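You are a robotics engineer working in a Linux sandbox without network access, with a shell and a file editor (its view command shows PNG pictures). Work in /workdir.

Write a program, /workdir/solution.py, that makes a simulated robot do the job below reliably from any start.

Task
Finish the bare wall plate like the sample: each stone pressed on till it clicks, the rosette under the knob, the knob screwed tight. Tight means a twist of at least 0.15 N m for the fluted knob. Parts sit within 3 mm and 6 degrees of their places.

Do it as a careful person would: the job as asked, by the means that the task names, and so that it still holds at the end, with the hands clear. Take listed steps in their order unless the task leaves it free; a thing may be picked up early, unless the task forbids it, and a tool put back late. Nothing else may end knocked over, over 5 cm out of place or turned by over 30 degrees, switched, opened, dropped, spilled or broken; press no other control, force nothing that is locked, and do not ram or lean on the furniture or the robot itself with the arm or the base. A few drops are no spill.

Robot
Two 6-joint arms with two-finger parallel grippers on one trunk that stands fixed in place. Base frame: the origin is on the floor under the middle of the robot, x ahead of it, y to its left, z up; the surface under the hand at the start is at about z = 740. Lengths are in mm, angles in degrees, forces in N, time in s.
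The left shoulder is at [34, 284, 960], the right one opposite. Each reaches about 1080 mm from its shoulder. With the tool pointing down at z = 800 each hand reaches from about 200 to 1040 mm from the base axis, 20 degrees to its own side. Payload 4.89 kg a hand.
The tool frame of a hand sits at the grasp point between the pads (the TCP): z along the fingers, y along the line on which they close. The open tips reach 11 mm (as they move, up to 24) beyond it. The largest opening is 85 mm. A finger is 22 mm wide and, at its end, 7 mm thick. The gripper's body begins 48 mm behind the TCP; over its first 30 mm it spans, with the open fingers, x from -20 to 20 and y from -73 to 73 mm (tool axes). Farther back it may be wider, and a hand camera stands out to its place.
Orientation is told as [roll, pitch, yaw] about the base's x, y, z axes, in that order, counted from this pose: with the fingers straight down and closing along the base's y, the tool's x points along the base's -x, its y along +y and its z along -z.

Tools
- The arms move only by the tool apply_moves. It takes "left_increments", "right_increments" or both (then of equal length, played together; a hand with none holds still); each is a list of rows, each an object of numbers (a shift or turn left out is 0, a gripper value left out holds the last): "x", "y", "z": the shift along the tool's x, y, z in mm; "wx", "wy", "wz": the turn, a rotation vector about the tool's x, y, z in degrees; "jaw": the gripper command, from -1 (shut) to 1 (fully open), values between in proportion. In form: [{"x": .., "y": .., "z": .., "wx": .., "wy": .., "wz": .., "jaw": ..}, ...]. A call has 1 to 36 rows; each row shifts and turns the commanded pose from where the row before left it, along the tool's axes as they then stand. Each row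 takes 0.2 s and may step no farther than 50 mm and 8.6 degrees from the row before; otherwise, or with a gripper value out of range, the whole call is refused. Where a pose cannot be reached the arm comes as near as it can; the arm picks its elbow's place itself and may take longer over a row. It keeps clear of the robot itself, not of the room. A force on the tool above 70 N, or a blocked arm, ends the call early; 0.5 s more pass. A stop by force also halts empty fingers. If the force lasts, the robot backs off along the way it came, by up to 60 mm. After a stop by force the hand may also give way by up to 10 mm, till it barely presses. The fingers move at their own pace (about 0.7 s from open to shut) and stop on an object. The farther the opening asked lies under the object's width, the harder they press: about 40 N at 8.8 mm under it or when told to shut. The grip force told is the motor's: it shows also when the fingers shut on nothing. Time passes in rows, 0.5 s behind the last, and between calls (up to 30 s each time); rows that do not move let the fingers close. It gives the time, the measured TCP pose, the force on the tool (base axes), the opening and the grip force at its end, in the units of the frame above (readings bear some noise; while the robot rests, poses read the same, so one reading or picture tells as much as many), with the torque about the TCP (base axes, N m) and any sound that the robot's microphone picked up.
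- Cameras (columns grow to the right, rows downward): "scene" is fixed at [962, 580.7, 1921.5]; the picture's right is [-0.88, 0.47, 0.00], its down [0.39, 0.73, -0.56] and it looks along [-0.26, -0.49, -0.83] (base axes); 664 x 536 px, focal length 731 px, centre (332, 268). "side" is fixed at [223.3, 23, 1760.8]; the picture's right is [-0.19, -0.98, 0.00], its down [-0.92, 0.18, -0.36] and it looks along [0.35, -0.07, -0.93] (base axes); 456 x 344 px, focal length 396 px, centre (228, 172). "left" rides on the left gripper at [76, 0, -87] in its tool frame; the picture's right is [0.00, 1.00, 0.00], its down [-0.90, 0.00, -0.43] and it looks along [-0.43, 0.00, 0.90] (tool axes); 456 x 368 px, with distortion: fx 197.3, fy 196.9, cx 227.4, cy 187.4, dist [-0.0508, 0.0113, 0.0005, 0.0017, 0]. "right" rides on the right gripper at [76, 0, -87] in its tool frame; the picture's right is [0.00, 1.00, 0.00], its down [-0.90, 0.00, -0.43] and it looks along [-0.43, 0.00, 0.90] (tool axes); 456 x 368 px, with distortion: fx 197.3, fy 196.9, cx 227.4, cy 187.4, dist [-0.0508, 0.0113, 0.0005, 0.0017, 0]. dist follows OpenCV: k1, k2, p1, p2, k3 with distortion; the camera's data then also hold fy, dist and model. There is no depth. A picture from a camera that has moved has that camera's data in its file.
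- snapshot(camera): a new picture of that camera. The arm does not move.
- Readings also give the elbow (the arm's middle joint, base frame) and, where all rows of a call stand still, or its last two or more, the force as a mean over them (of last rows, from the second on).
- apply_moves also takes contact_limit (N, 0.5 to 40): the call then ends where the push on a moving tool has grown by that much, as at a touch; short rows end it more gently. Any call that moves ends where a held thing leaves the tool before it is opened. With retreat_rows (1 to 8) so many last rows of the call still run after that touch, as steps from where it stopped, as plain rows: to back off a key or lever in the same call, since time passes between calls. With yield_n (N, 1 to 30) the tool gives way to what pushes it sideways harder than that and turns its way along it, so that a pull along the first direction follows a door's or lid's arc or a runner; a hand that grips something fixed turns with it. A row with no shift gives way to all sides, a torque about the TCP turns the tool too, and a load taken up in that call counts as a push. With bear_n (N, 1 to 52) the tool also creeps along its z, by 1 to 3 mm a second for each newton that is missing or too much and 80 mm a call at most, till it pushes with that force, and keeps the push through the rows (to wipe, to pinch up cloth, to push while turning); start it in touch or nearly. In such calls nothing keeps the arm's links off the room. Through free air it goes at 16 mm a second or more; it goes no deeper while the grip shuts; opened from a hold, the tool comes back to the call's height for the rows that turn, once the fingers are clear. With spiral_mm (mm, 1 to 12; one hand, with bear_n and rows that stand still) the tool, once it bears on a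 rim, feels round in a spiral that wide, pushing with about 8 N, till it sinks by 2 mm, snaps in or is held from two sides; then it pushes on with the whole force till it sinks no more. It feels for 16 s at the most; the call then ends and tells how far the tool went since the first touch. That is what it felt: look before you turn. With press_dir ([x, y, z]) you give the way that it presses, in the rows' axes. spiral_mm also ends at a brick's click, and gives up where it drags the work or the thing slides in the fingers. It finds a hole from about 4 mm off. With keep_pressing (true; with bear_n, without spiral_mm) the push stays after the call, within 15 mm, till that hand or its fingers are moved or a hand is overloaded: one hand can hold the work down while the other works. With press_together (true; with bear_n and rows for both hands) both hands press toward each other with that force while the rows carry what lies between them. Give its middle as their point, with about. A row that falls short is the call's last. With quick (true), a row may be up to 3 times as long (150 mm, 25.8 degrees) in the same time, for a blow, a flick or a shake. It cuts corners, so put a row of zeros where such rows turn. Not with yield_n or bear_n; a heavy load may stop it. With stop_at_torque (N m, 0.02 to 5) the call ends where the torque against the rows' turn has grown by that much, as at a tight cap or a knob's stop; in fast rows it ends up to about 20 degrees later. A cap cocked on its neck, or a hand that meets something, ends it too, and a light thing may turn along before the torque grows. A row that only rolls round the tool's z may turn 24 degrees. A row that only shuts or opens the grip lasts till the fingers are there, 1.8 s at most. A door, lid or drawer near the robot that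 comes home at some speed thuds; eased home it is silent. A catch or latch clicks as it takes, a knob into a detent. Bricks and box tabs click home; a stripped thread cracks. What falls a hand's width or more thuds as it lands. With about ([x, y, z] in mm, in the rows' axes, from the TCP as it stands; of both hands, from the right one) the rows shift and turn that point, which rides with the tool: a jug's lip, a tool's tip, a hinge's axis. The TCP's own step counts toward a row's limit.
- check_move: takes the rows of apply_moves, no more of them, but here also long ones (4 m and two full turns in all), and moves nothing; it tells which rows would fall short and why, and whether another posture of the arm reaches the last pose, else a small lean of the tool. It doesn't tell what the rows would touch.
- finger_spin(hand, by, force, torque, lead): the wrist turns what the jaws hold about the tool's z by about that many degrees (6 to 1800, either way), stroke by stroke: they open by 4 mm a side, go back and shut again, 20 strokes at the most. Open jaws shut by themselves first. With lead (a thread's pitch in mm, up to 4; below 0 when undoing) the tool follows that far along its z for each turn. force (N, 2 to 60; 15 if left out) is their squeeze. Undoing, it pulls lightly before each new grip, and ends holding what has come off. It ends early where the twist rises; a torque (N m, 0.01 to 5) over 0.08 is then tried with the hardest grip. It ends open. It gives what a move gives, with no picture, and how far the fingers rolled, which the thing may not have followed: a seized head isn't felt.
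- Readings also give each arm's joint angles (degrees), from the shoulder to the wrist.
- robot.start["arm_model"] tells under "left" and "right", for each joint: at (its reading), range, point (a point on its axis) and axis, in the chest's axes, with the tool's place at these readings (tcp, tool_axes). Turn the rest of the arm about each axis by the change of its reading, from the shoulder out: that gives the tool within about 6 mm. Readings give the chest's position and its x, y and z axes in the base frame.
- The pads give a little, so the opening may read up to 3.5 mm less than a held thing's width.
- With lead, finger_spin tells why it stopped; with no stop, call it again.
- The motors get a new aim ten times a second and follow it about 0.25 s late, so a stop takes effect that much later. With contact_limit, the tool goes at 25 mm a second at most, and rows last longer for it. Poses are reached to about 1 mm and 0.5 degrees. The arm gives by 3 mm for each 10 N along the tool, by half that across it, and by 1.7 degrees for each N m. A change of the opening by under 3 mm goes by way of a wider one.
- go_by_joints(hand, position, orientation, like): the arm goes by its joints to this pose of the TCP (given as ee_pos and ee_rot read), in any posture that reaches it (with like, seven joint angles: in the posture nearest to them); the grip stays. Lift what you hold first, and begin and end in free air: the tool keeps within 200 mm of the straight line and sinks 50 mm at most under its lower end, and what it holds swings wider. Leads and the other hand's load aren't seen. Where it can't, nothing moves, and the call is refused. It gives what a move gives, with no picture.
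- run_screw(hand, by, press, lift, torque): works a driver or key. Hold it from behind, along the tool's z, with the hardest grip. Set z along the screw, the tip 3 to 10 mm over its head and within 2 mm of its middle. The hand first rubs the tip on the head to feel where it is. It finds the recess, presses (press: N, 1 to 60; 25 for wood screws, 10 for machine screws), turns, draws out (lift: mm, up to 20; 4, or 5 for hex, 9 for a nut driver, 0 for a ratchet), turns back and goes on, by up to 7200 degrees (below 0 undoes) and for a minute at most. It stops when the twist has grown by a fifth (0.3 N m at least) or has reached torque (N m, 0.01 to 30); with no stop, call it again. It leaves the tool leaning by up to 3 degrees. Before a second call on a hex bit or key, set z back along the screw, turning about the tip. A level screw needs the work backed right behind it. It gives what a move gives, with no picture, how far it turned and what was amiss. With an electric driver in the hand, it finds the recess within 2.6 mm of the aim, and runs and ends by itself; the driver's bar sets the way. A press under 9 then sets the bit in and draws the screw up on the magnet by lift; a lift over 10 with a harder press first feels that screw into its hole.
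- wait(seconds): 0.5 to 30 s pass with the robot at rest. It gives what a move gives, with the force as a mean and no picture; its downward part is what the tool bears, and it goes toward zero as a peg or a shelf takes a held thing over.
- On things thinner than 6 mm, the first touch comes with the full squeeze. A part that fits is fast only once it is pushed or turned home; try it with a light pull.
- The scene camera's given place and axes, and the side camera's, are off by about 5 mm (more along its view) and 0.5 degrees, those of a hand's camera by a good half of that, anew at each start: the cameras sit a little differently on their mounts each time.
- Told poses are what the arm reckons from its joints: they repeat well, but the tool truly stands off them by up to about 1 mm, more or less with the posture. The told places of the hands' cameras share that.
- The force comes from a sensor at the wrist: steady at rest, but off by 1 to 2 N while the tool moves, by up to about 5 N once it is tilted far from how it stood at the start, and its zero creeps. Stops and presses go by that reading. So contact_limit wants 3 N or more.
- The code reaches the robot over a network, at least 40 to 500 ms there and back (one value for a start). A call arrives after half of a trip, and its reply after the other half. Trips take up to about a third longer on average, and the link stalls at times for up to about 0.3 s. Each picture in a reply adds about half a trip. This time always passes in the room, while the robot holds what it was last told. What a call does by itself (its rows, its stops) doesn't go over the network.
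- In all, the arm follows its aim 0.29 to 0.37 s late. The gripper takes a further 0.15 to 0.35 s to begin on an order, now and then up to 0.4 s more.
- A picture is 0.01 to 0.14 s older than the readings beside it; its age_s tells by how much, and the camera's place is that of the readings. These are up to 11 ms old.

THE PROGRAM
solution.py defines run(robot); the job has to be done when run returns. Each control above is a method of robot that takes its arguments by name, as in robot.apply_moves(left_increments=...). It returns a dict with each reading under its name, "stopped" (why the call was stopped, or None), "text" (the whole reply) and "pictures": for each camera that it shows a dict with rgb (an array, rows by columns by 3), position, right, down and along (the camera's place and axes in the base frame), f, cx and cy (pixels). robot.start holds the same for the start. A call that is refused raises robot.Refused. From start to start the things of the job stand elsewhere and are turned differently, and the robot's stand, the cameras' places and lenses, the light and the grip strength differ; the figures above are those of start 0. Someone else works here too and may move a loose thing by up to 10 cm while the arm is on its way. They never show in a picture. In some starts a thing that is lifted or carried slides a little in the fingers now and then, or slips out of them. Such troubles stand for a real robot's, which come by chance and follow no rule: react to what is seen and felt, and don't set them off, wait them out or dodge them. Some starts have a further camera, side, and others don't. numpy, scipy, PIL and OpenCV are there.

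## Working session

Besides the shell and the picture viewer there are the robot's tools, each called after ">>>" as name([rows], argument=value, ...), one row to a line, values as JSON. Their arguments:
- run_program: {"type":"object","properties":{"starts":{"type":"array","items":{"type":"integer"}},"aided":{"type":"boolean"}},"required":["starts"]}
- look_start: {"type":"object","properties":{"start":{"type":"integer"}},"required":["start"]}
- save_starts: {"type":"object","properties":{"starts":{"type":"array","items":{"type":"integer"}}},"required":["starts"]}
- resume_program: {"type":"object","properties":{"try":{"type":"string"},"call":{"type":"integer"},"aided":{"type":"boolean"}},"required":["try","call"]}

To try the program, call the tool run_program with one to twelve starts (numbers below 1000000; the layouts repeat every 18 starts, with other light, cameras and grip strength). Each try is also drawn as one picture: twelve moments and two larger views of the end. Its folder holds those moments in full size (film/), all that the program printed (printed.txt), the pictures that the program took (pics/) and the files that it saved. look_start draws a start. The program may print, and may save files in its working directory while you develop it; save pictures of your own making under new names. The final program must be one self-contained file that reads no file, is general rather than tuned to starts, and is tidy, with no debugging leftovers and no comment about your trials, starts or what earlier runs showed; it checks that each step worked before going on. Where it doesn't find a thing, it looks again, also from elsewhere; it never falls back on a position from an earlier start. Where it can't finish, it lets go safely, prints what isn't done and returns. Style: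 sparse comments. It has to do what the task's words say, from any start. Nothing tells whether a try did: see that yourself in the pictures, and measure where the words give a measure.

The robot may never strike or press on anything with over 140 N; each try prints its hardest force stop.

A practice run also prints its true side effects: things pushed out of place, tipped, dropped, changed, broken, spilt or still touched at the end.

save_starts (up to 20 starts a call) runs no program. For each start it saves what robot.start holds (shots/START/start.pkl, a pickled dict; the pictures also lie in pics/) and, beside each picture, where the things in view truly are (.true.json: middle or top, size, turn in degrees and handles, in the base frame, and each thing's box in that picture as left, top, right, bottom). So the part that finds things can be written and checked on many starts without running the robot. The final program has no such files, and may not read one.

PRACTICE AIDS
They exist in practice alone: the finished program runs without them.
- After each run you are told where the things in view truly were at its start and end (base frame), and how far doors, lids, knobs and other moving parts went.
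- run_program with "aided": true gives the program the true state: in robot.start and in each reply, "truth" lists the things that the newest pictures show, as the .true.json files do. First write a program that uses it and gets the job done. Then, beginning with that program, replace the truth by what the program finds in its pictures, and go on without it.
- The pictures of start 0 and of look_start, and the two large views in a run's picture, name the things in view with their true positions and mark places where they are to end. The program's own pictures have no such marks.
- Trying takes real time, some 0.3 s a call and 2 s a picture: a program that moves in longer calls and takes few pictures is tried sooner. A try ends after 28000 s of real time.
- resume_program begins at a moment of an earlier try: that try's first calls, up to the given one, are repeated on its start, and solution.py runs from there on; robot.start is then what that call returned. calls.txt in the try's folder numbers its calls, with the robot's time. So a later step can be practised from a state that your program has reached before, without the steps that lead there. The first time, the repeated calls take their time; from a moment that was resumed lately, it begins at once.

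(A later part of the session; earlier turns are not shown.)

View /workdir/dev/m_scene0.png

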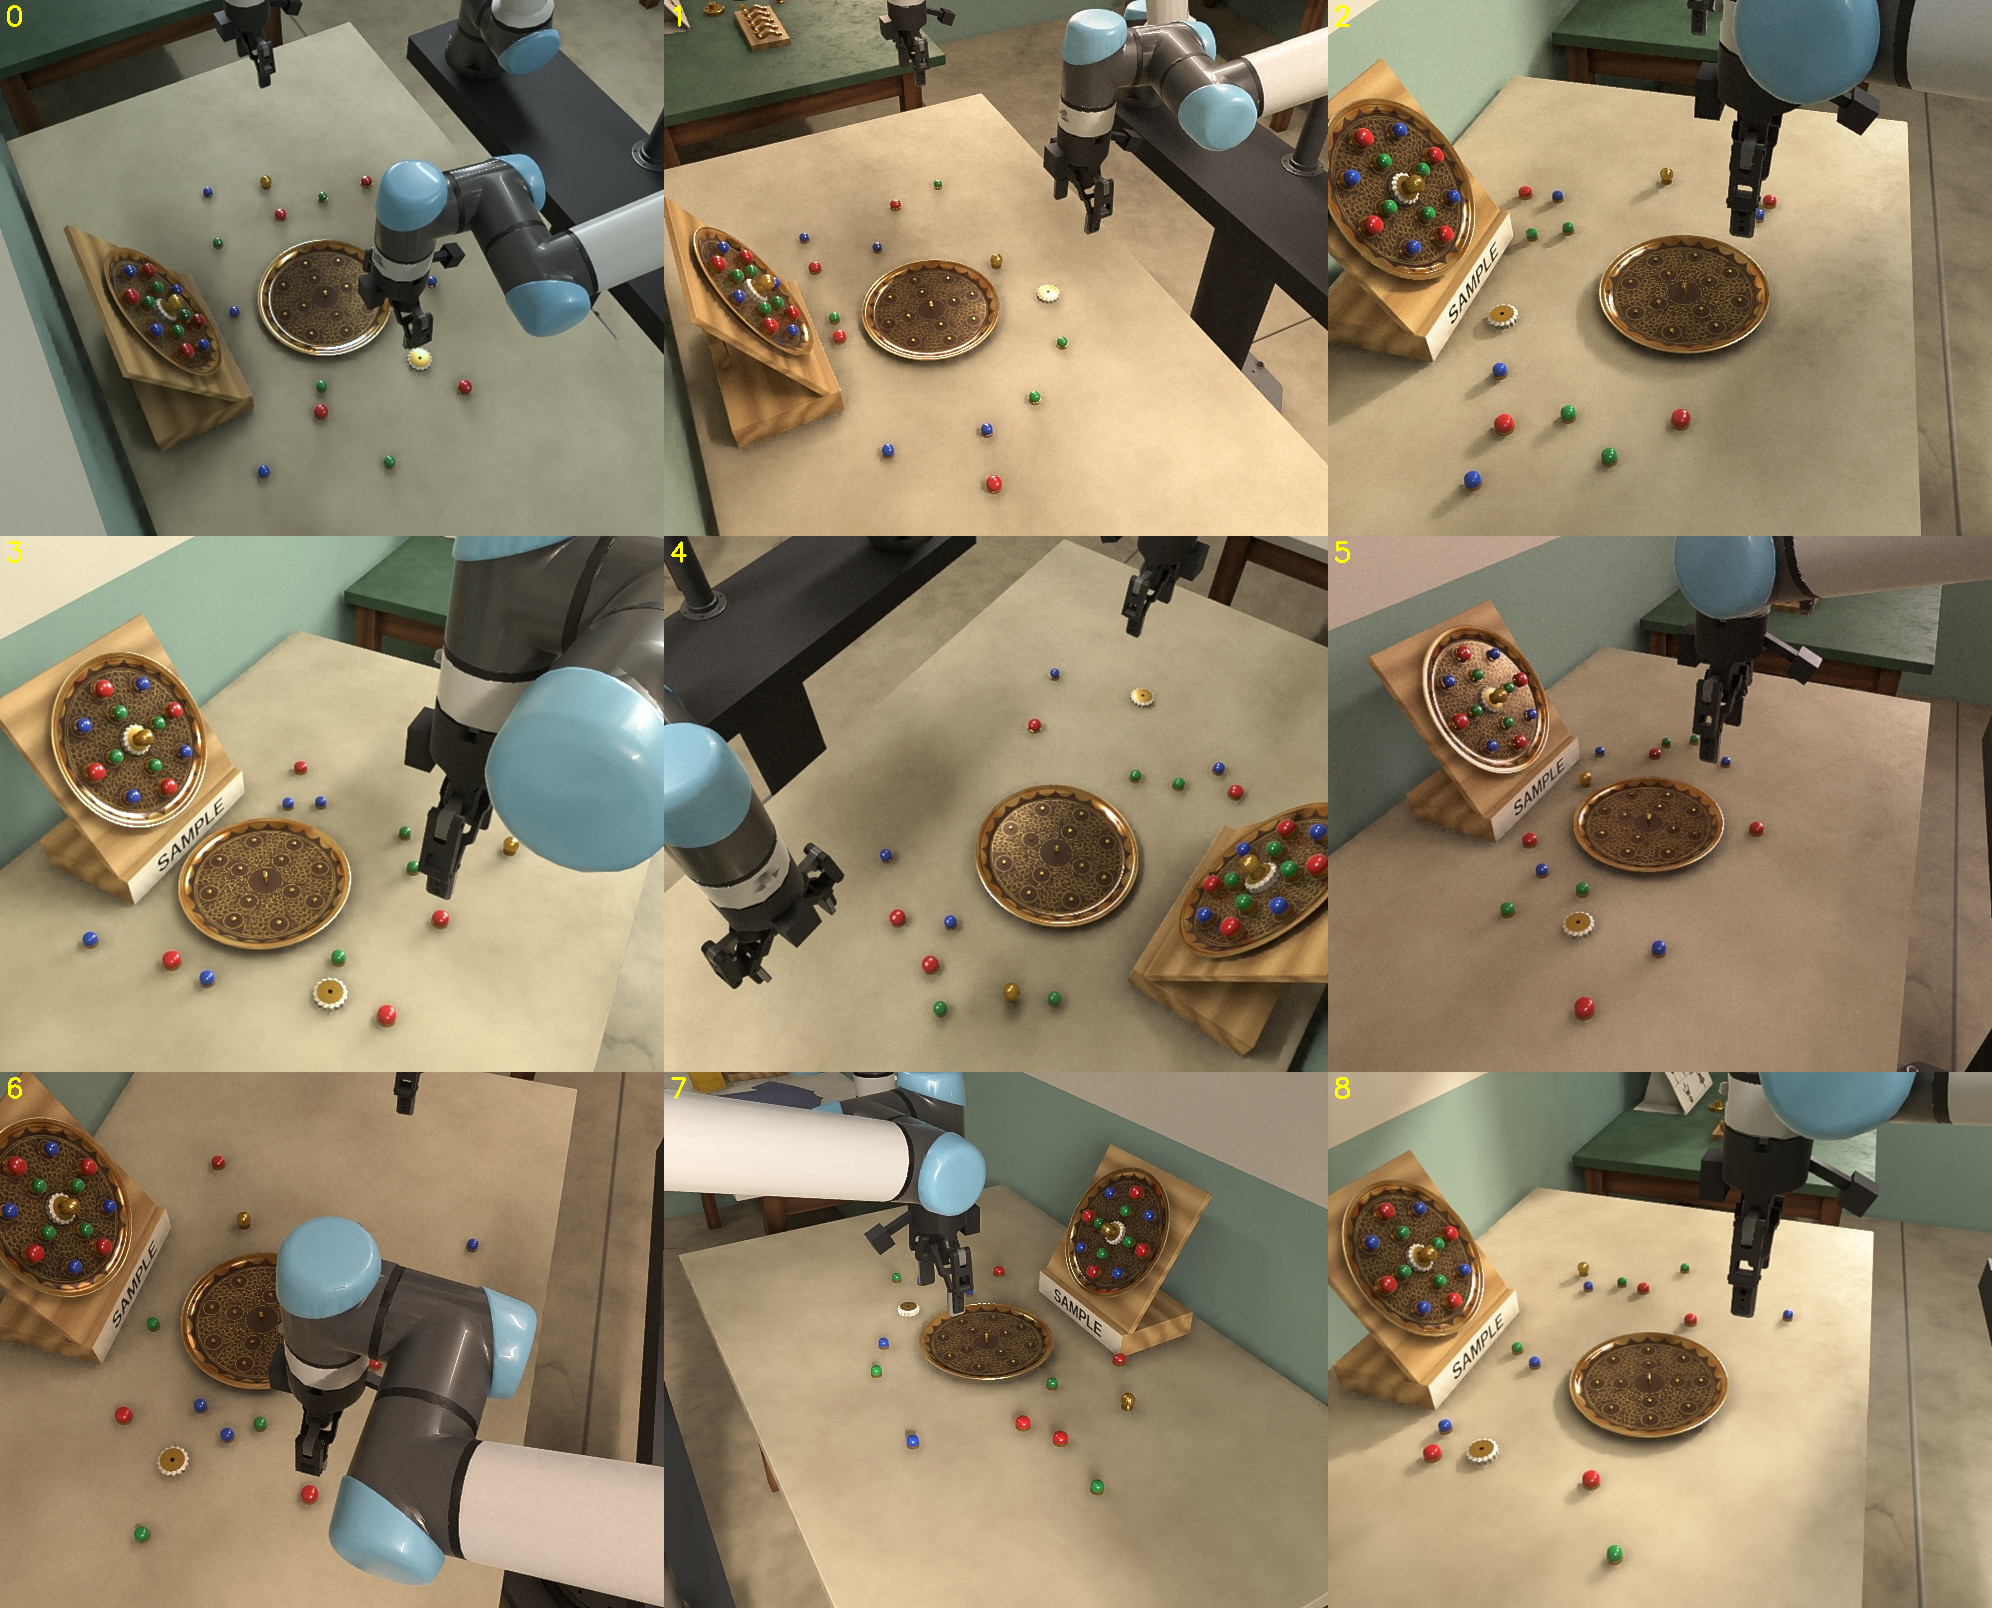

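View /workdir/dev/m_scene1.png

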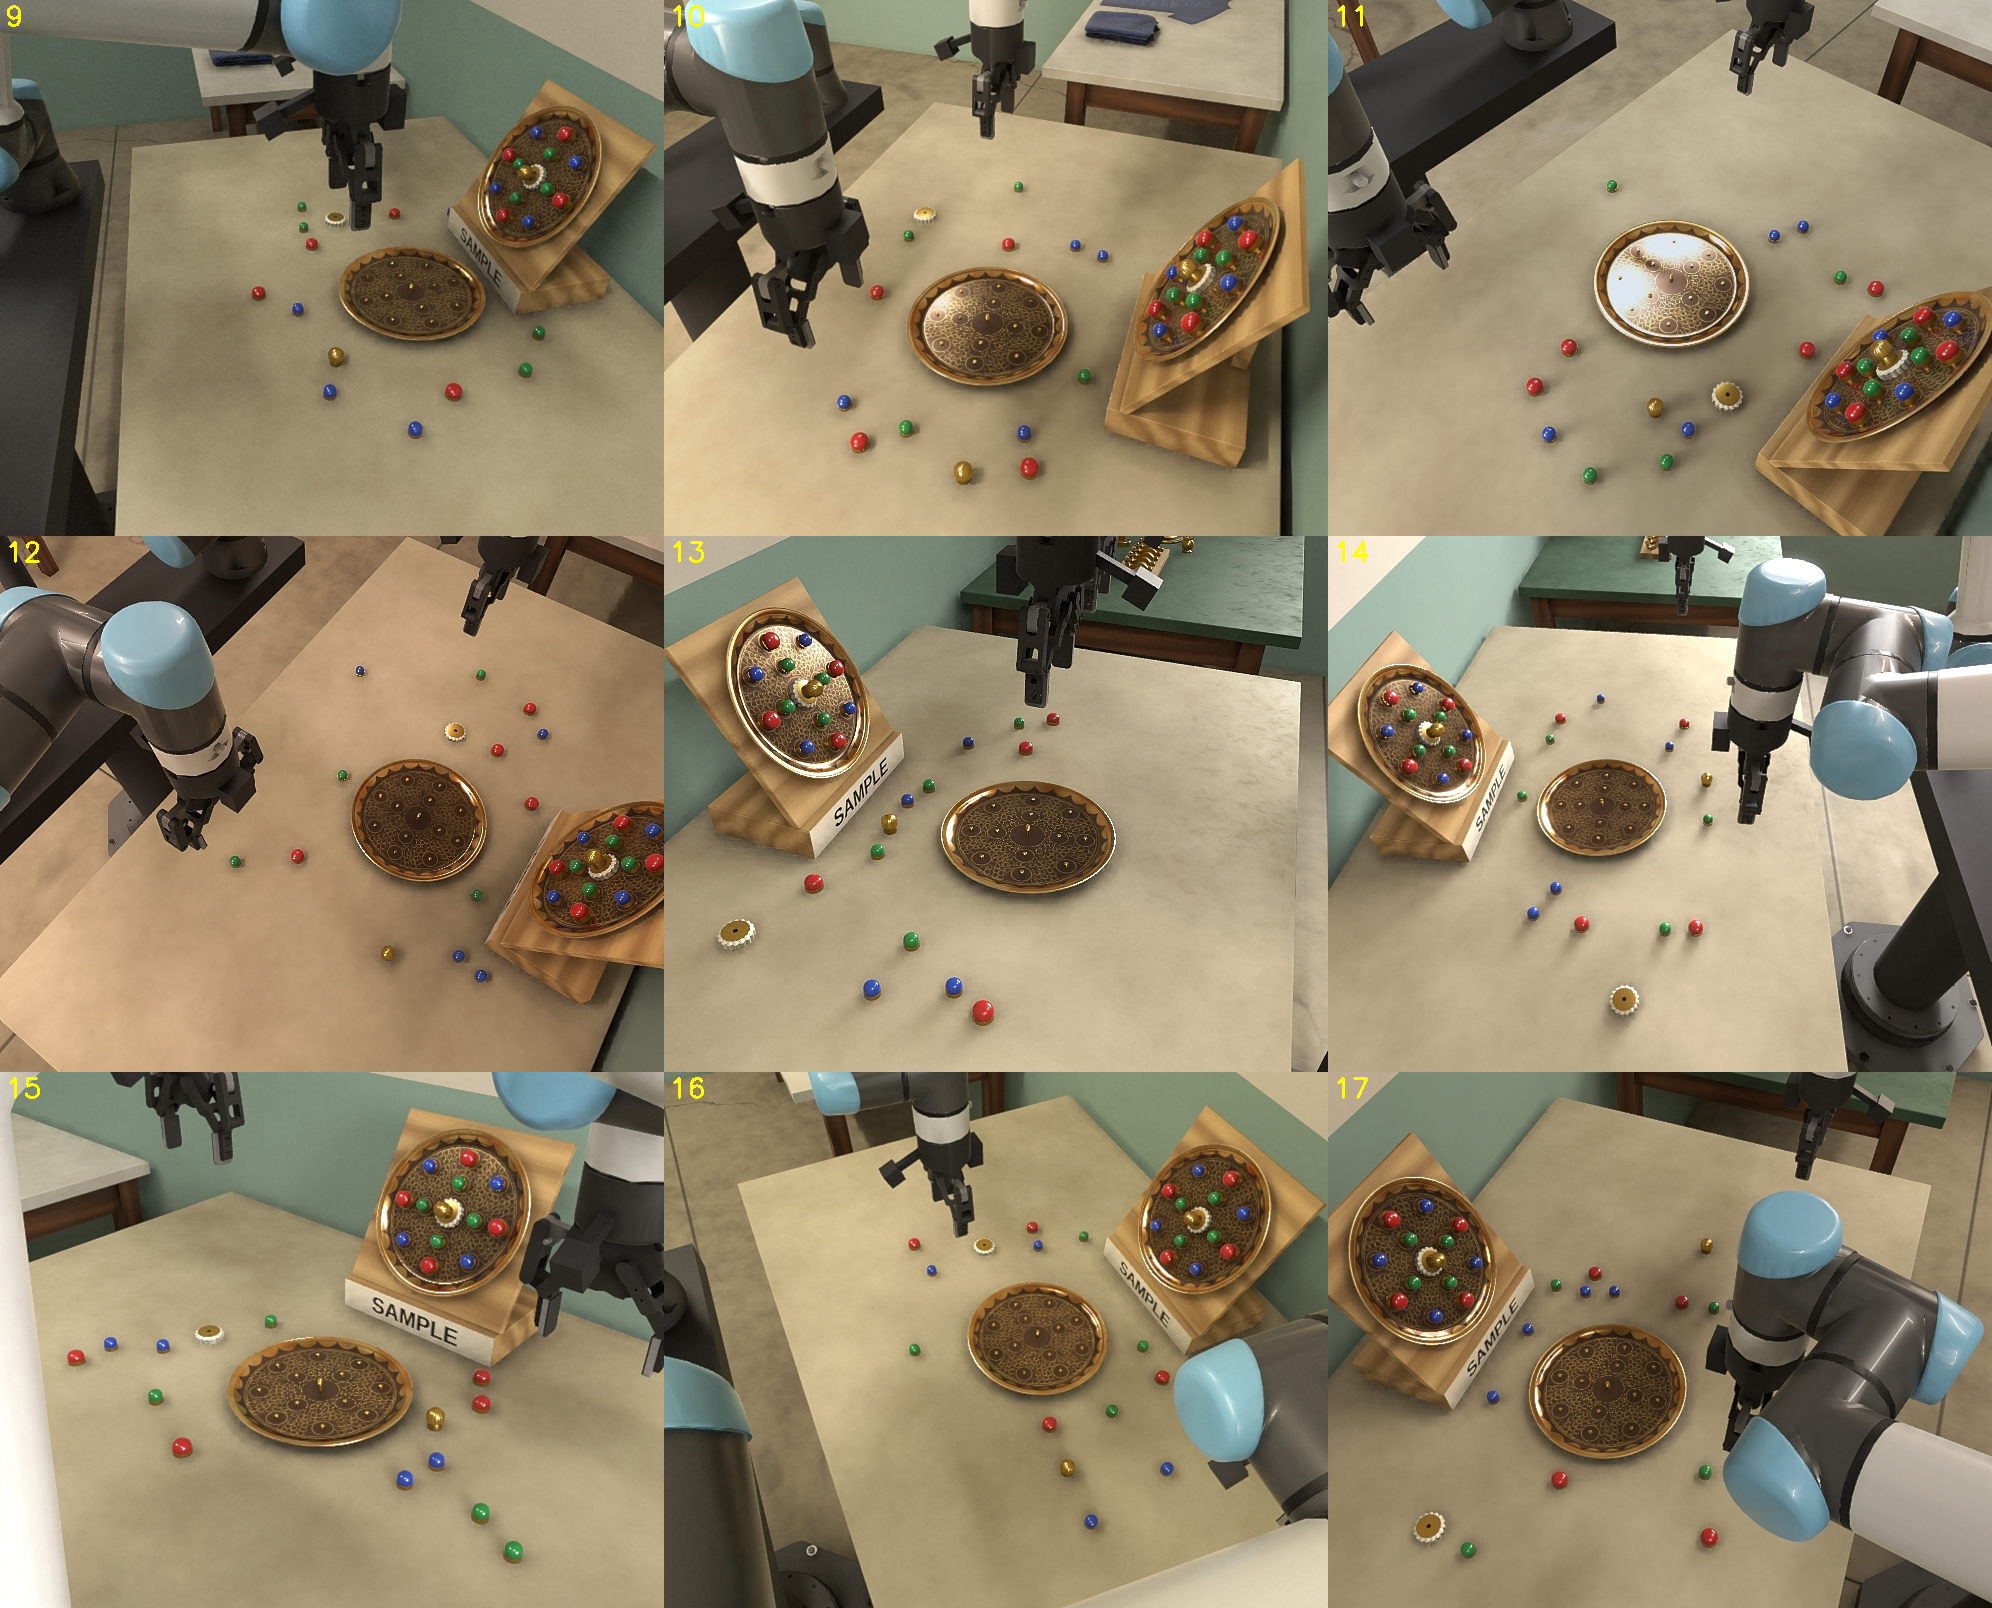

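View /workdir/dev/m_side0.png

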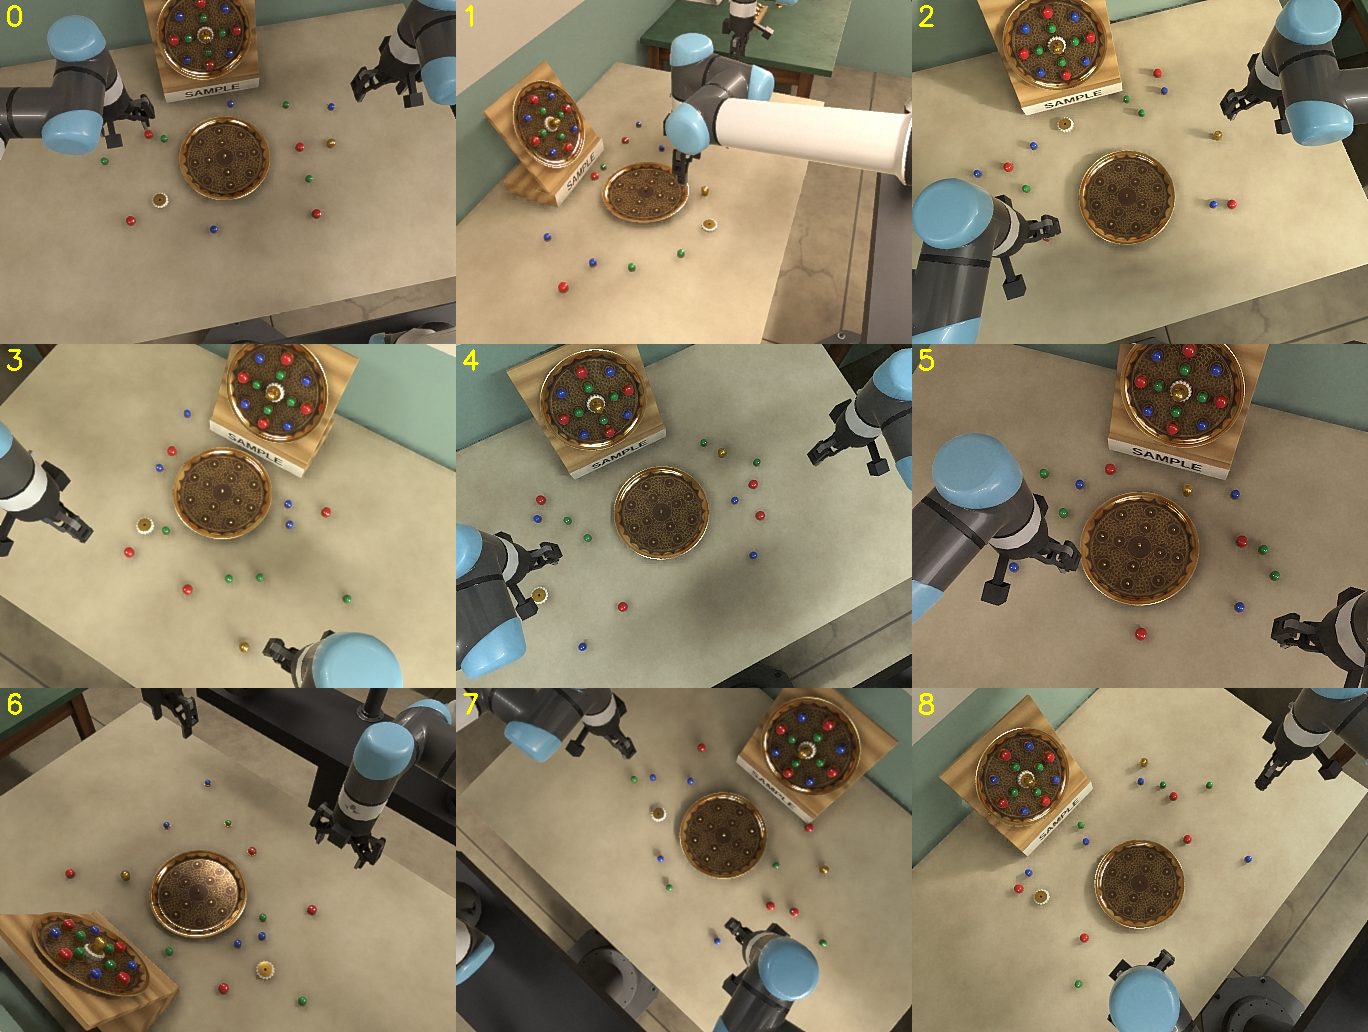

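View /workdir/dev/m_side1.png

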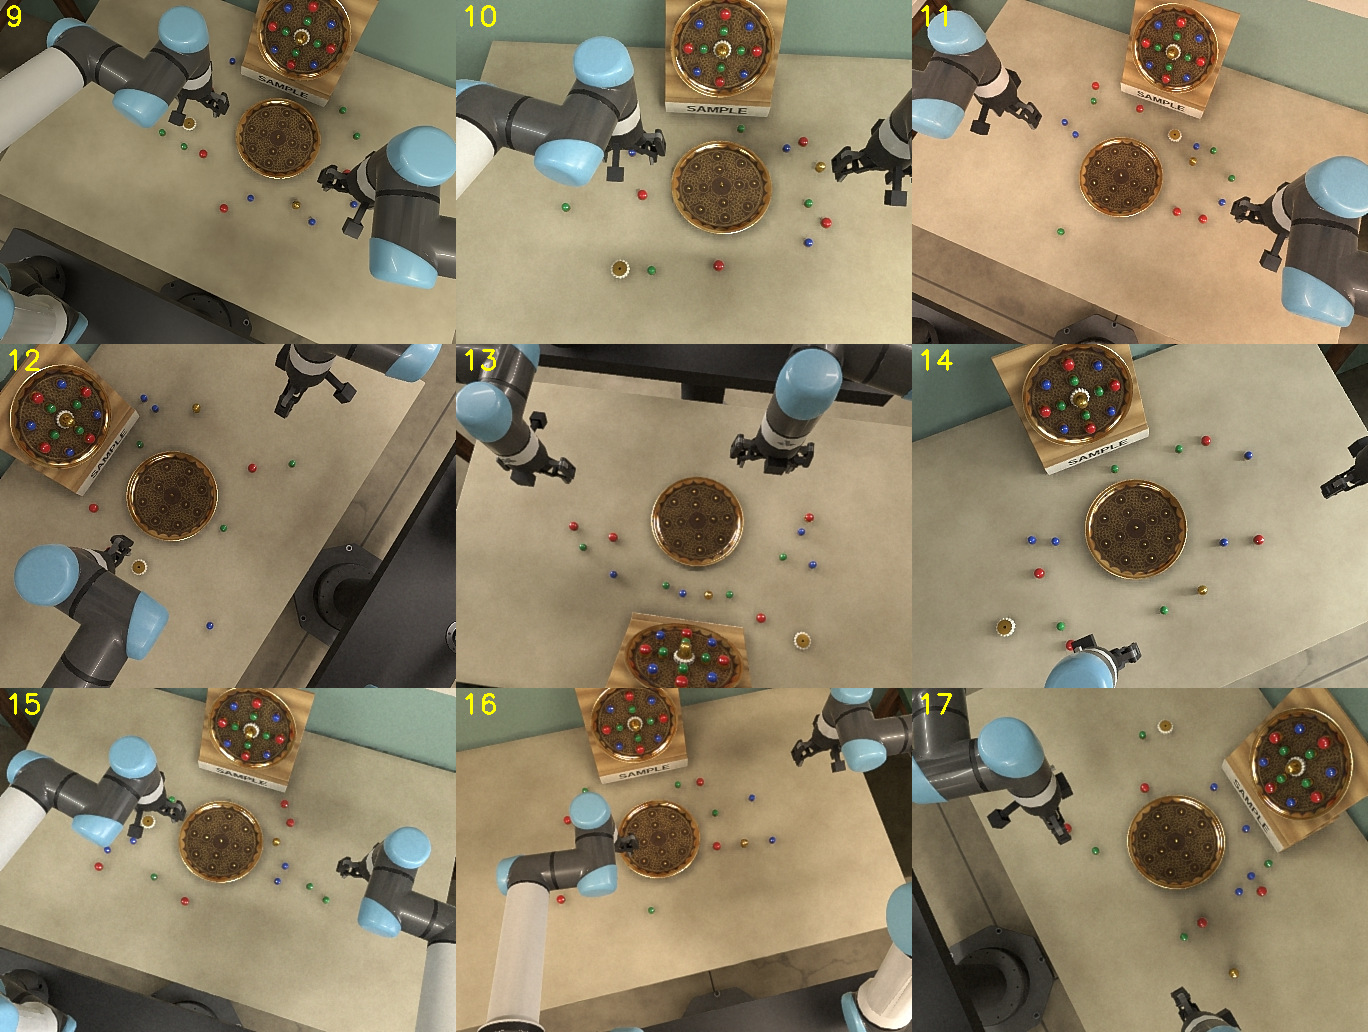

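```bash
cd /workdir; cat > dev/base.py <<'E'
import numpy as np, pickle, time
from scipy.spatial.transform import Rotation as Rot
R0=np.diag([-1.,1,-1])
def rot(rpy): return Rot.from_euler('xyz',rpy,degrees=True).as_matrix()@R0
class Rig:
    def __init__(s,robot):
        s.r=robot; s.last=robot.start; s.n=0
    def pose(s,h): return np.array(s.last[h+'_ee_pos'],float),rot(s.last[h+'_ee_rot'])
    def rows(s,h,p,R,step=40,ang=8,jaw=None):
        p0,Ra=s.pose(h); p=np.array(p,float)
        rv=Rot.from_matrix(Ra.T@R).as_rotvec(degrees=True)
        n=int(max(1,np.ceil(np.linalg.norm(p-p0)/step),np.ceil(np.linalg.norm(rv)/ang)))
        out=[]; Rc=Ra
        for i in range(n):
            d=Rc.T@(p-p0)/n
            row=dict(zip(('x','y','z','wx','wy','wz'),map(float,[*d,*(rv/n)])))
            if jaw is not None: row['jaw']=jaw
            out.append(row); Rc=Rc@Rot.from_rotvec(rv/n,degrees=True).as_matrix()
        return out
    def do(s,h,rows,**k):
        t=time.time()
        s.last=s.r.apply_moves(**{h+'_increments':rows},**k)
        L=s.last
        print(h,'t',L['time'],L[h+'_ee_pos'],L[h+'_ee_rot'],'F',L[h+'_wrist_force'],'T',L[h+'_torque'],'w',L[h+'_gripper_width'],L[h+'_gripper_force'],'stop',L['stopped'],list(L['pictures']),round(time.time()-t,2))
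        return L
    def go(s,h,p,rpy=(0,0,0),jaw=None,step=40,**k):
        print('goal',np.round(p,1),rpy)
        return s.do(h,s.rows(h,p,rot(rpy),jaw=jaw,step=step),**k)
    def snap(s,c,name=None):
        t=time.time()
        L=s.r.snapshot(camera=c)
        print('snap',c,s.n,name,round(time.time()-t,2))
        pickle.dump(L,open(f'snap_{s.n:03d}.pkl','wb')); s.n+=1
        return L
E
cat dev/base.py > solution.py; cat >> solution.py <<'E'
def run(robot):
    g=Rig(robot)
    print(robot.start['truth'])
    L=g.go('left',[700,-45,900])
    print(L['text']); print({k:v for k,v in L.items() if k not in('text','pictures','truth')})
    L=g.snap('left'); print(L['text']); print(L.keys())
    g.go('left',[660,-45,830]); g.snap('left')
    g.go('left',[650,-45,790]); g.snap('left')
    g.go('left',[650,-45,790],(0,0,45)); g.snap('left')
    g.go('left',[650,-45,830],(0,0,0))
    g.go('left',[559,148,800]); g.snap('left')
    g.go('left',[590,148,760]); g.snap('left')
    g.go('left',[590,148,800])
    g.go('left',[518,231,800]); g.snap('left')
    g.go('left',[518,231,765]); g.snap('left')
    g.go('left',[518,231,830])
    g.go('left',[518,231,790],(0,-40,0)); g.snap('left')
    g.go('left',[600,231,900])
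    g.go('left',[800,30,950],(0,-35,0)); g.snap('left')
    g.go('left',[600,300,1000])
    g.go('right',[629,-346,800]); g.snap('right')
    g.go('right',[629,-346,790],(0,-40,0)); g.snap('right')
    g.go('right',[629,-346,1000])
E
```

```text
(no output)
```

>>> run_program(starts=[0], aided=true)

```text
start 0: the program ran to its end; ended at 47 s after 30 calls; force stops 0; side effects: none; picture: runs/003_start0/film.png
truly, at the start (base frame, mm): bare wall plate middle [647.0, -45.0, 753.0], turned -90.0 degrees; enamel rosette middle [559.0, 148.0, 745.0], turned -144.0 degrees; fluted knob middle [629.0, -346.0, 755.0], turned 160.0 degrees; green stone middle [701.0, 284.0, 749.0], turned 126.0 degrees; green stone middle [777.0, -254.0, 749.0], turned 159.0 degrees; green stone middle [737.0, 112.0, 749.0], turned 179.0 degrees; green stone middle [541.0, -259.0, 749.0], turned 90.0 degrees; red stone middle [760.0, 154.0, 749.0], turned 175.0 degrees; blue stone middle [889.0, 202.0, 749.0], turned -112.0 degrees; red stone middle [442.0, -253.0, 749.0], turned 46.0 degrees; blue stone middle [811.0, -95.0, 749.0], turned -100.0 degrees; red stone middle [518.0, 231.0, 749.0], turned 147.0 degrees; blue stone middle [453.0, 21.0, 749.0], turned 67.0 degrees; red stone middle [638.0, -259.0, 749.0], turned -170.0 degrees; blue stone middle [745.0, -382.0, 749.0], turned -118.0 degrees
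truly, at the end (base frame, mm): bare wall plate middle [647.0, -45.0, 753.0], turned -90.0 degrees; enamel rosette middle [559.0, 148.0, 745.0], turned -144.0 degrees; fluted knob middle [643.0, -445.0, 755.0], turned 157.0 degrees; green stone middle [701.0, 284.0, 749.0], turned 126.0 degrees; green stone middle [777.0, -254.0, 749.0], turned 159.0 degrees; green stone middle [737.0, 112.0, 749.0], turned 179.0 degrees; green stone middle [541.0, -259.0, 749.0], turned 90.0 degrees; red stone middle [760.0, 154.0, 749.0], turned 175.0 degrees; blue stone middle [889.0, 202.0, 749.0], turned -112.0 degrees; red stone middle [442.0, -253.0, 749.0], turned 46.0 degrees; blue stone middle [811.0, -95.0, 749.0], turned -100.0 degrees; red stone middle [518.0, 231.0, 749.0], turned 147.0 degrees; blue stone middle [453.0, 21.0, 749.0], turned 67.0 degrees; red stone middle [638.0, -259.0, 749.0], turned -170.0 degrees; blue stone middle [745.0, -382.0, 749.0], turned -118.0 degrees
 0.88
goal [650 -45 790] (0, 0, 45)
left t 10.2 [650.0, -45.0, 789.7] [0.1, 0.2, 44.8] F [0.0, 0.3, 0.8] T [-0.04, 0.01, -0.01] w 85.0 0.1 stop None [] 1.66
snap left 3 None 1.11
goal [650 -45 830] (0, 0, 0)
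left t 13.3 [649.5, -45.0, 829.8] [0.0, 0.0, 0.3] F [-0.1, -0.4, 0.7] T [0.06, -0.01, -0.02] w 85.0 0.1 stop None [] 2.09
goal [559 148 800] (0, 0, 0)
left t 15.7 [560.1, 148.1, 799.6] [-0.2, 0.2, -0.2] F [-0.6, 0.1, 1.2] T [0.0, -0.09, -0.01] w 85.0 0.1 stop None [] 1.78
snap left 4 None 1.44
goal [590 148 760] (0, 0, 0)
left t 18.0 [589.6, 148.3, 760.8] [0.2, -0.2, -0.2] F [0.5, 0.2, 1.8] T [-0.04, 0.07, 0.0] w 85.0 0.1 stop None [] 1.14
snap left 5 None 1.08
goal [590 148 800] (0, 0, 0)
left t 20.1 [590.1, 148.0, 799.7] [-0.1, -0.1, 0.3] F [-0.1, 0.0, 0.8] T [0.01, -0.02, -0.01] w 85.0 0.1 stop None [] 0.84
goal [518 231 800] (0, 0, 0)
left t 21.9 [518.2, 231.1, 800.4] [-0.1, 0.0, 0.3] F [-0.2, 0.5, 0.5] T [-0.06, -0.04, -0.02] w 85.0 0.1 stop None [] 0.99
snap left 6 None 1.38
goal [518 231 765] (0, 0, 0)
left t 23.9 [517.8, 231.5, 765.2] [0.0, 0.1, -0.2] F [-0.1, 0.4, 0.3] T [-0.06, -0.02, -0.01] w 85.0 0.0 stop None [] 1.15
snap left 7 None 1.05
goal [518 231 830] (0, 0, 0)
left t 26.3 [518.1, 230.8, 829.0] [0.0, 0.0, -0.2] F [0.1, 0.2, 0.7] T [-0.03, 0.01, -0.03] w 85.0 0.0 stop None [] 0.89
goal [518 231 790] (0, -40, 0)
left t 28.7 [518.1, 230.5, 790.7] [0.4, -40.0, -0.3] F [0.6, 1.1, 1.3] T [-0.09, 0.17, -0.09] w 85.0 0.1 stop None [] 1.34
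snap left 8 None 1.38
goal [600 231 900] (0, 0, 0)
left t 31.7 [600.1, 231.5, 899.7] [-0.3, 0.2, 0.1] F [-0.2, 0.2, 0.4] T [-0.03, -0.03, -0.02] w 85.0 0.0 stop None [] 1.52
goal [800  30 950] (0, -35, 0)
left t 34.5 [799.5, 29.9, 950.3] [0.0, -35.0, 0.0] F [0.3, 1.9, 0.7] T [-0.22, 0.1, -0.17] w 85.0 0.1 stop None [] 1.51
snap left 9 None 1.47
goal [ 600  300 1000] (0, 0, 0)
left t 38.1 [600.5, 299.4, 1000.8] [-0.1, -0.4, -0.1] F [-0.2, 0.5, 0.6] T [-0.04, -0.04, -0.04] w 85.0 0.0 stop None [] 1.67
goal [ 629 -346  800] (0, 0, 0)
right t 40.5 [629.6, -346.3, 800.4] [-0.2, 0.1, 0.2] F [-0.1, -0.1, 0.0] T [0.04, -0.02, 0.0] w 85.0 0.0 stop None [] 1.42
snap right 10 None 1.52
goal [ 629 -346  790] (0, -40, 0)
right t 43.6 [628.2, -345.7, 789.9] [0.3, -40.1, -0.3] F [0.1, 2.5, -0.5] T [-0.27, -0.01, -0.24] w 85.0 0.1 stop None [] 1.47
snap right 11 None 1.08
goal [ 629 -346 1000] (0, 0, 0)
right t 46.7 [629.3, -345.9, 1000.2] [0.1, -0.2, -0.2] F [-0.1, 0.0, 0.2] T [0.0, 0.0, 0.0] w 85.0 0.1 stop None [] 1.78
```

```bash
cd /workdir; ls -R runs/003_start0 | head -80; head -c 5000 runs/003_start0/printed.txt | tail -c 2600; cat runs/003_start0/calls.txt | head -8
```

```text
runs/003_start0:
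calls.txt
film
film.png
pics
printed.txt
snap_000.pkl
snap_001.pkl
snap_002.pkl
snap_003.pkl
snap_004.pkl
snap_005.pkl
snap_006.pkl
snap_007.pkl
snap_008.pkl
snap_009.pkl
snap_010.pkl
snap_011.pkl
solution.py

runs/003_start0/film:
00_0s.png
01_5s.png
02_11s.png
03_11s.png
04_16s.png
05_22s.png
06_29s.png
07_34s.png
08_40s.png
09_40s.png
10_47s.png
11_47s.png

runs/003_start0/pics:
000_left.json
000_left.png
000_right.json
000_right.png
000_scene.json
000_scene.png
000_side.json
000_side.png
002_left.json
002_left.png
004_left.json
004_left.png
007_left.json
007_left.png
009_left.json
009_left.png
014_left.json
014_left.png
016_left.json
016_left.png
020_left.json
020_left.png
022_left.json
022_left.png
026_left.json
026_left.png
030_left.json
030_left.png
034_right.json
034_right.png
036_right.json
036_right.png
, 0.0]
left_gripper_width: 85.0
left_gripper_force: 0.1
left_joint angles: [26.3, 45.8, 0.0, 61.2, 107.0, 90.1, 26.3]
left_elbow: [330.0, 278.9, 1256.0]
right_ee_pos: [612.5, -380.9, 1029.5]
right_ee_rot: [-0.2, 0.1, 0.2]
right_wrist_force: [0.2, -0.2, 0.3]
right_torque: [0.04, 0.03, -0.01]
right_gripper_width: 85.0
right_gripper_force: 0.0
right_joint angles: [-9.9, 8.3, 0.0, 97.9, 106.1, 90.2, -10.0]
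right_elbow: [120.9, -424.0, 1381.0]
left joints allow a turn about the tool's z of: [200.0, -140.0]
chest position: [0.1, -0.2, 960.0]
chest axes: [[1.0, -0.0001, 0.0], [0.0001, 1.0, 0.0001], [0.0, -0.0001, 1.0]]
{'stopped': None, 'time': 2.4, 'left_ee_pos': [699.7, -45.4, 900.2], 'left_ee_rot': [0.1, -0.1, 0.0], 'left_wrist_force': [0.1, 0.4, 1.5], 'left_torque': [-0.06, 0.03, 0.0], 'left_gripper_width': 85.0, 'left_gripper_force': 0.1, 'left_joint angles': [26.3, 45.8, 0.0, 61.2, 107.0, 90.1, 26.3], 'left_elbow': [330.0, 278.9, 1256.0], 'right_ee_pos': [612.5, -380.9, 1029.5], 'right_ee_rot': [-0.2, 0.1, 0.2], 'right_wrist_force': [0.2, -0.2, 0.3], 'right_torque': [0.04, 0.03, -0.01], 'right_gripper_width': 85.0, 'right_gripper_force': 0.0, 'right_joint angles': [-9.9, 8.3, 0.0, 97.9, 106.1, 90.2, -10.0], 'right_elbow': [120.9, -424.0, 1381.0], "left joints allow a turn about the tool's z of": [200.0, -140.0], 'chest position': [0.1, -0.2, 960.0], 'chest axes': [[1.0, -0.0001, 0.0], [0.0001, 1.0, 0.0001], [0.0, -0.0001, 1.0]]}
snap left 0 None 1.41
taken
dict_keys(['stopped', 'text', 'taken', 'truth', 'pictures'])
goal [660 -45 830] (0, 0, 0)
left t 4.9 [659.9, -45.4, 829.9] [0.0, -0.1, 0.0] F [-0.2, 0.0, 0.7] T [0.01, -0.04, -0.02] w 85.0 0.0 stop None [] 1.44
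snap left 1 None 1.09
goal [650 -45 790] (0, 0, 0)
left t 7.1 [649.7, -44.8, 790.4] [0.0, -0.1, 0.0] F [0.8, -0.1, 0.9] T [0.02, 0.1, 0.0] w 85.0 0.1 stop None [] 1.24
snap left 2 None 0.88
goal [650 -45 790] (0, 0, 45)
left t 10.2 [650.0, -45.0, 789.7] [0.1, 0.2, 44.8] F [0.0, 0.3, 0.8] T [-0.04, 0.01, -0.01] w 85.0 0.1 stop None [] 1.66
snap left 3 None 1.11
goal [650 -45 830] (0, 0, 0)
left t 13.3 [649.5, -45.0, 829.8] [0.0, 0.0, 0.3] F [-0.1, -0.4, 0.7] T [0.06, -0.01, -0.02] w 85.0 0.1 stop None [] 2.09
goal [559 148 800] (0, 0, 0)
left t 15.7 [560.1, 148.1, 799.6] [-0.2, 0.2, -0.2] F [-0.6, 0.1, 1.2] T [0.0, -0.09, -0.01] w 85.0 0.1 stop None [] 1.78
snap left 4 None 1.44
goal [590 148 760] (0, 0, 0)
left t 18.0 [589.6, 148.3, 760.8] [0.2, -0.2, -0.2] F [0.5, 0.2, 1.8] T [-0.04, 0.07, 0.0] w 85.0 0.1 stop None [] 1.14
snap left 5 None 1.08
goal [590 148 800] (0, 0, 0)
left t 20.1 [590.1, 141 2.4 s apply_moves
2 2.9 s snapshot
3 4.9 s apply_moves
4 5.3 s snapshot
5 7.1 s apply_moves
6 7.6 s snapshot
7 10.2 s apply_moves
8 10.7 s snapshot
```

View /workdir/runs/003_start0/film.png

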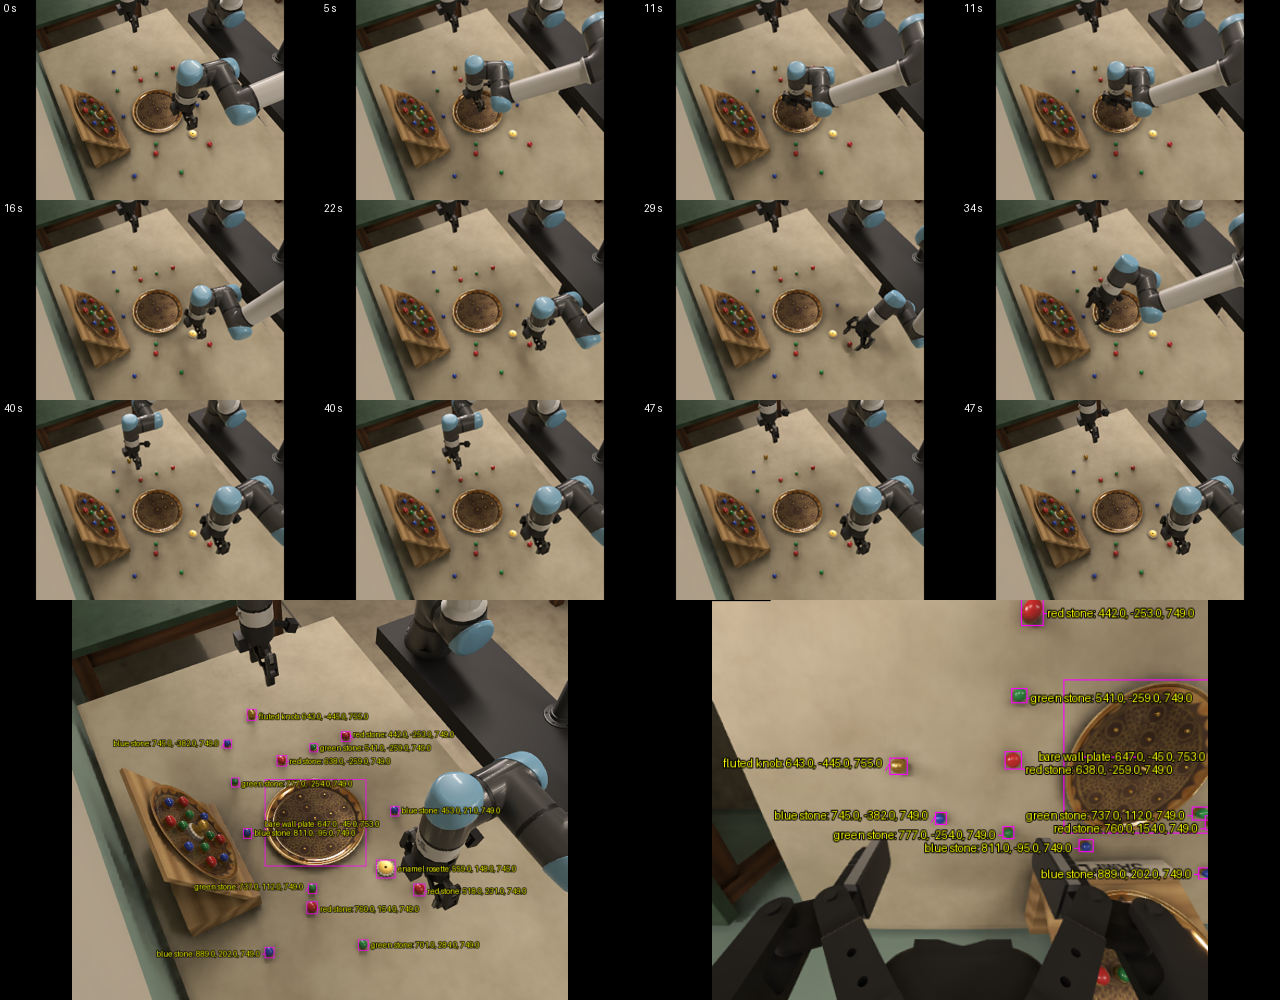

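```bash
cd /workdir; cat > dev/tile.py <<'E'
import sys,cv2,numpy as np
# tile.py out scale cols [crop x0,y0,x1,y1] files
out,sc,cols=sys.argv[1],float(sys.argv[2]),int(sys.argv[3]); fs=sys.argv[4:]
crop=None
if ',' in fs[0]: crop=list(map(int,fs[0].split(','))); fs=fs[1:]
ims=[]
for f in fs:
    im=cv2.imread(f)
    if crop: im=im[crop[1]:crop[3],crop[0]:crop[2]]
    im=cv2.resize(im,None,fx=sc,fy=sc,interpolation=cv2.INTER_CUBIC if sc>1 else cv2.INTER_AREA)
    cv2.putText(im,f.split('/')[-1][:-4],(3,14),0,0.5,(0,255,255),1); ims.append(im)
h=max(i.shape[0] for i in ims); w=max(i.shape[1] for i in ims)
ims=[cv2.copyMakeBorder(i,0,h-i.shape[0],0,w-i.shape[1],0) for i in ims]
while len(ims)%cols: ims.append(np.zeros_like(ims[0]))
cv2.imwrite(out,np.vstack([np.hstack(ims[r:r+cols]) for r in range(0,len(ims),cols)]))
E
P=runs/003_start0/pics; python3 dev/tile.py dev/a.png 1.9 2 $P/002_left.png $P/004_left.png $P/007_left.png $P/009_left.png;  python3 dev/tile.py dev/b.png 3 4 160,110,300,290 $P/014_left.png $P/016_left.png $P/020_left.png $P/022_left.png $P/026_left.png $P/030_left.png $P/034_right.png $P/036_right.png
```

```text
(no output)
```

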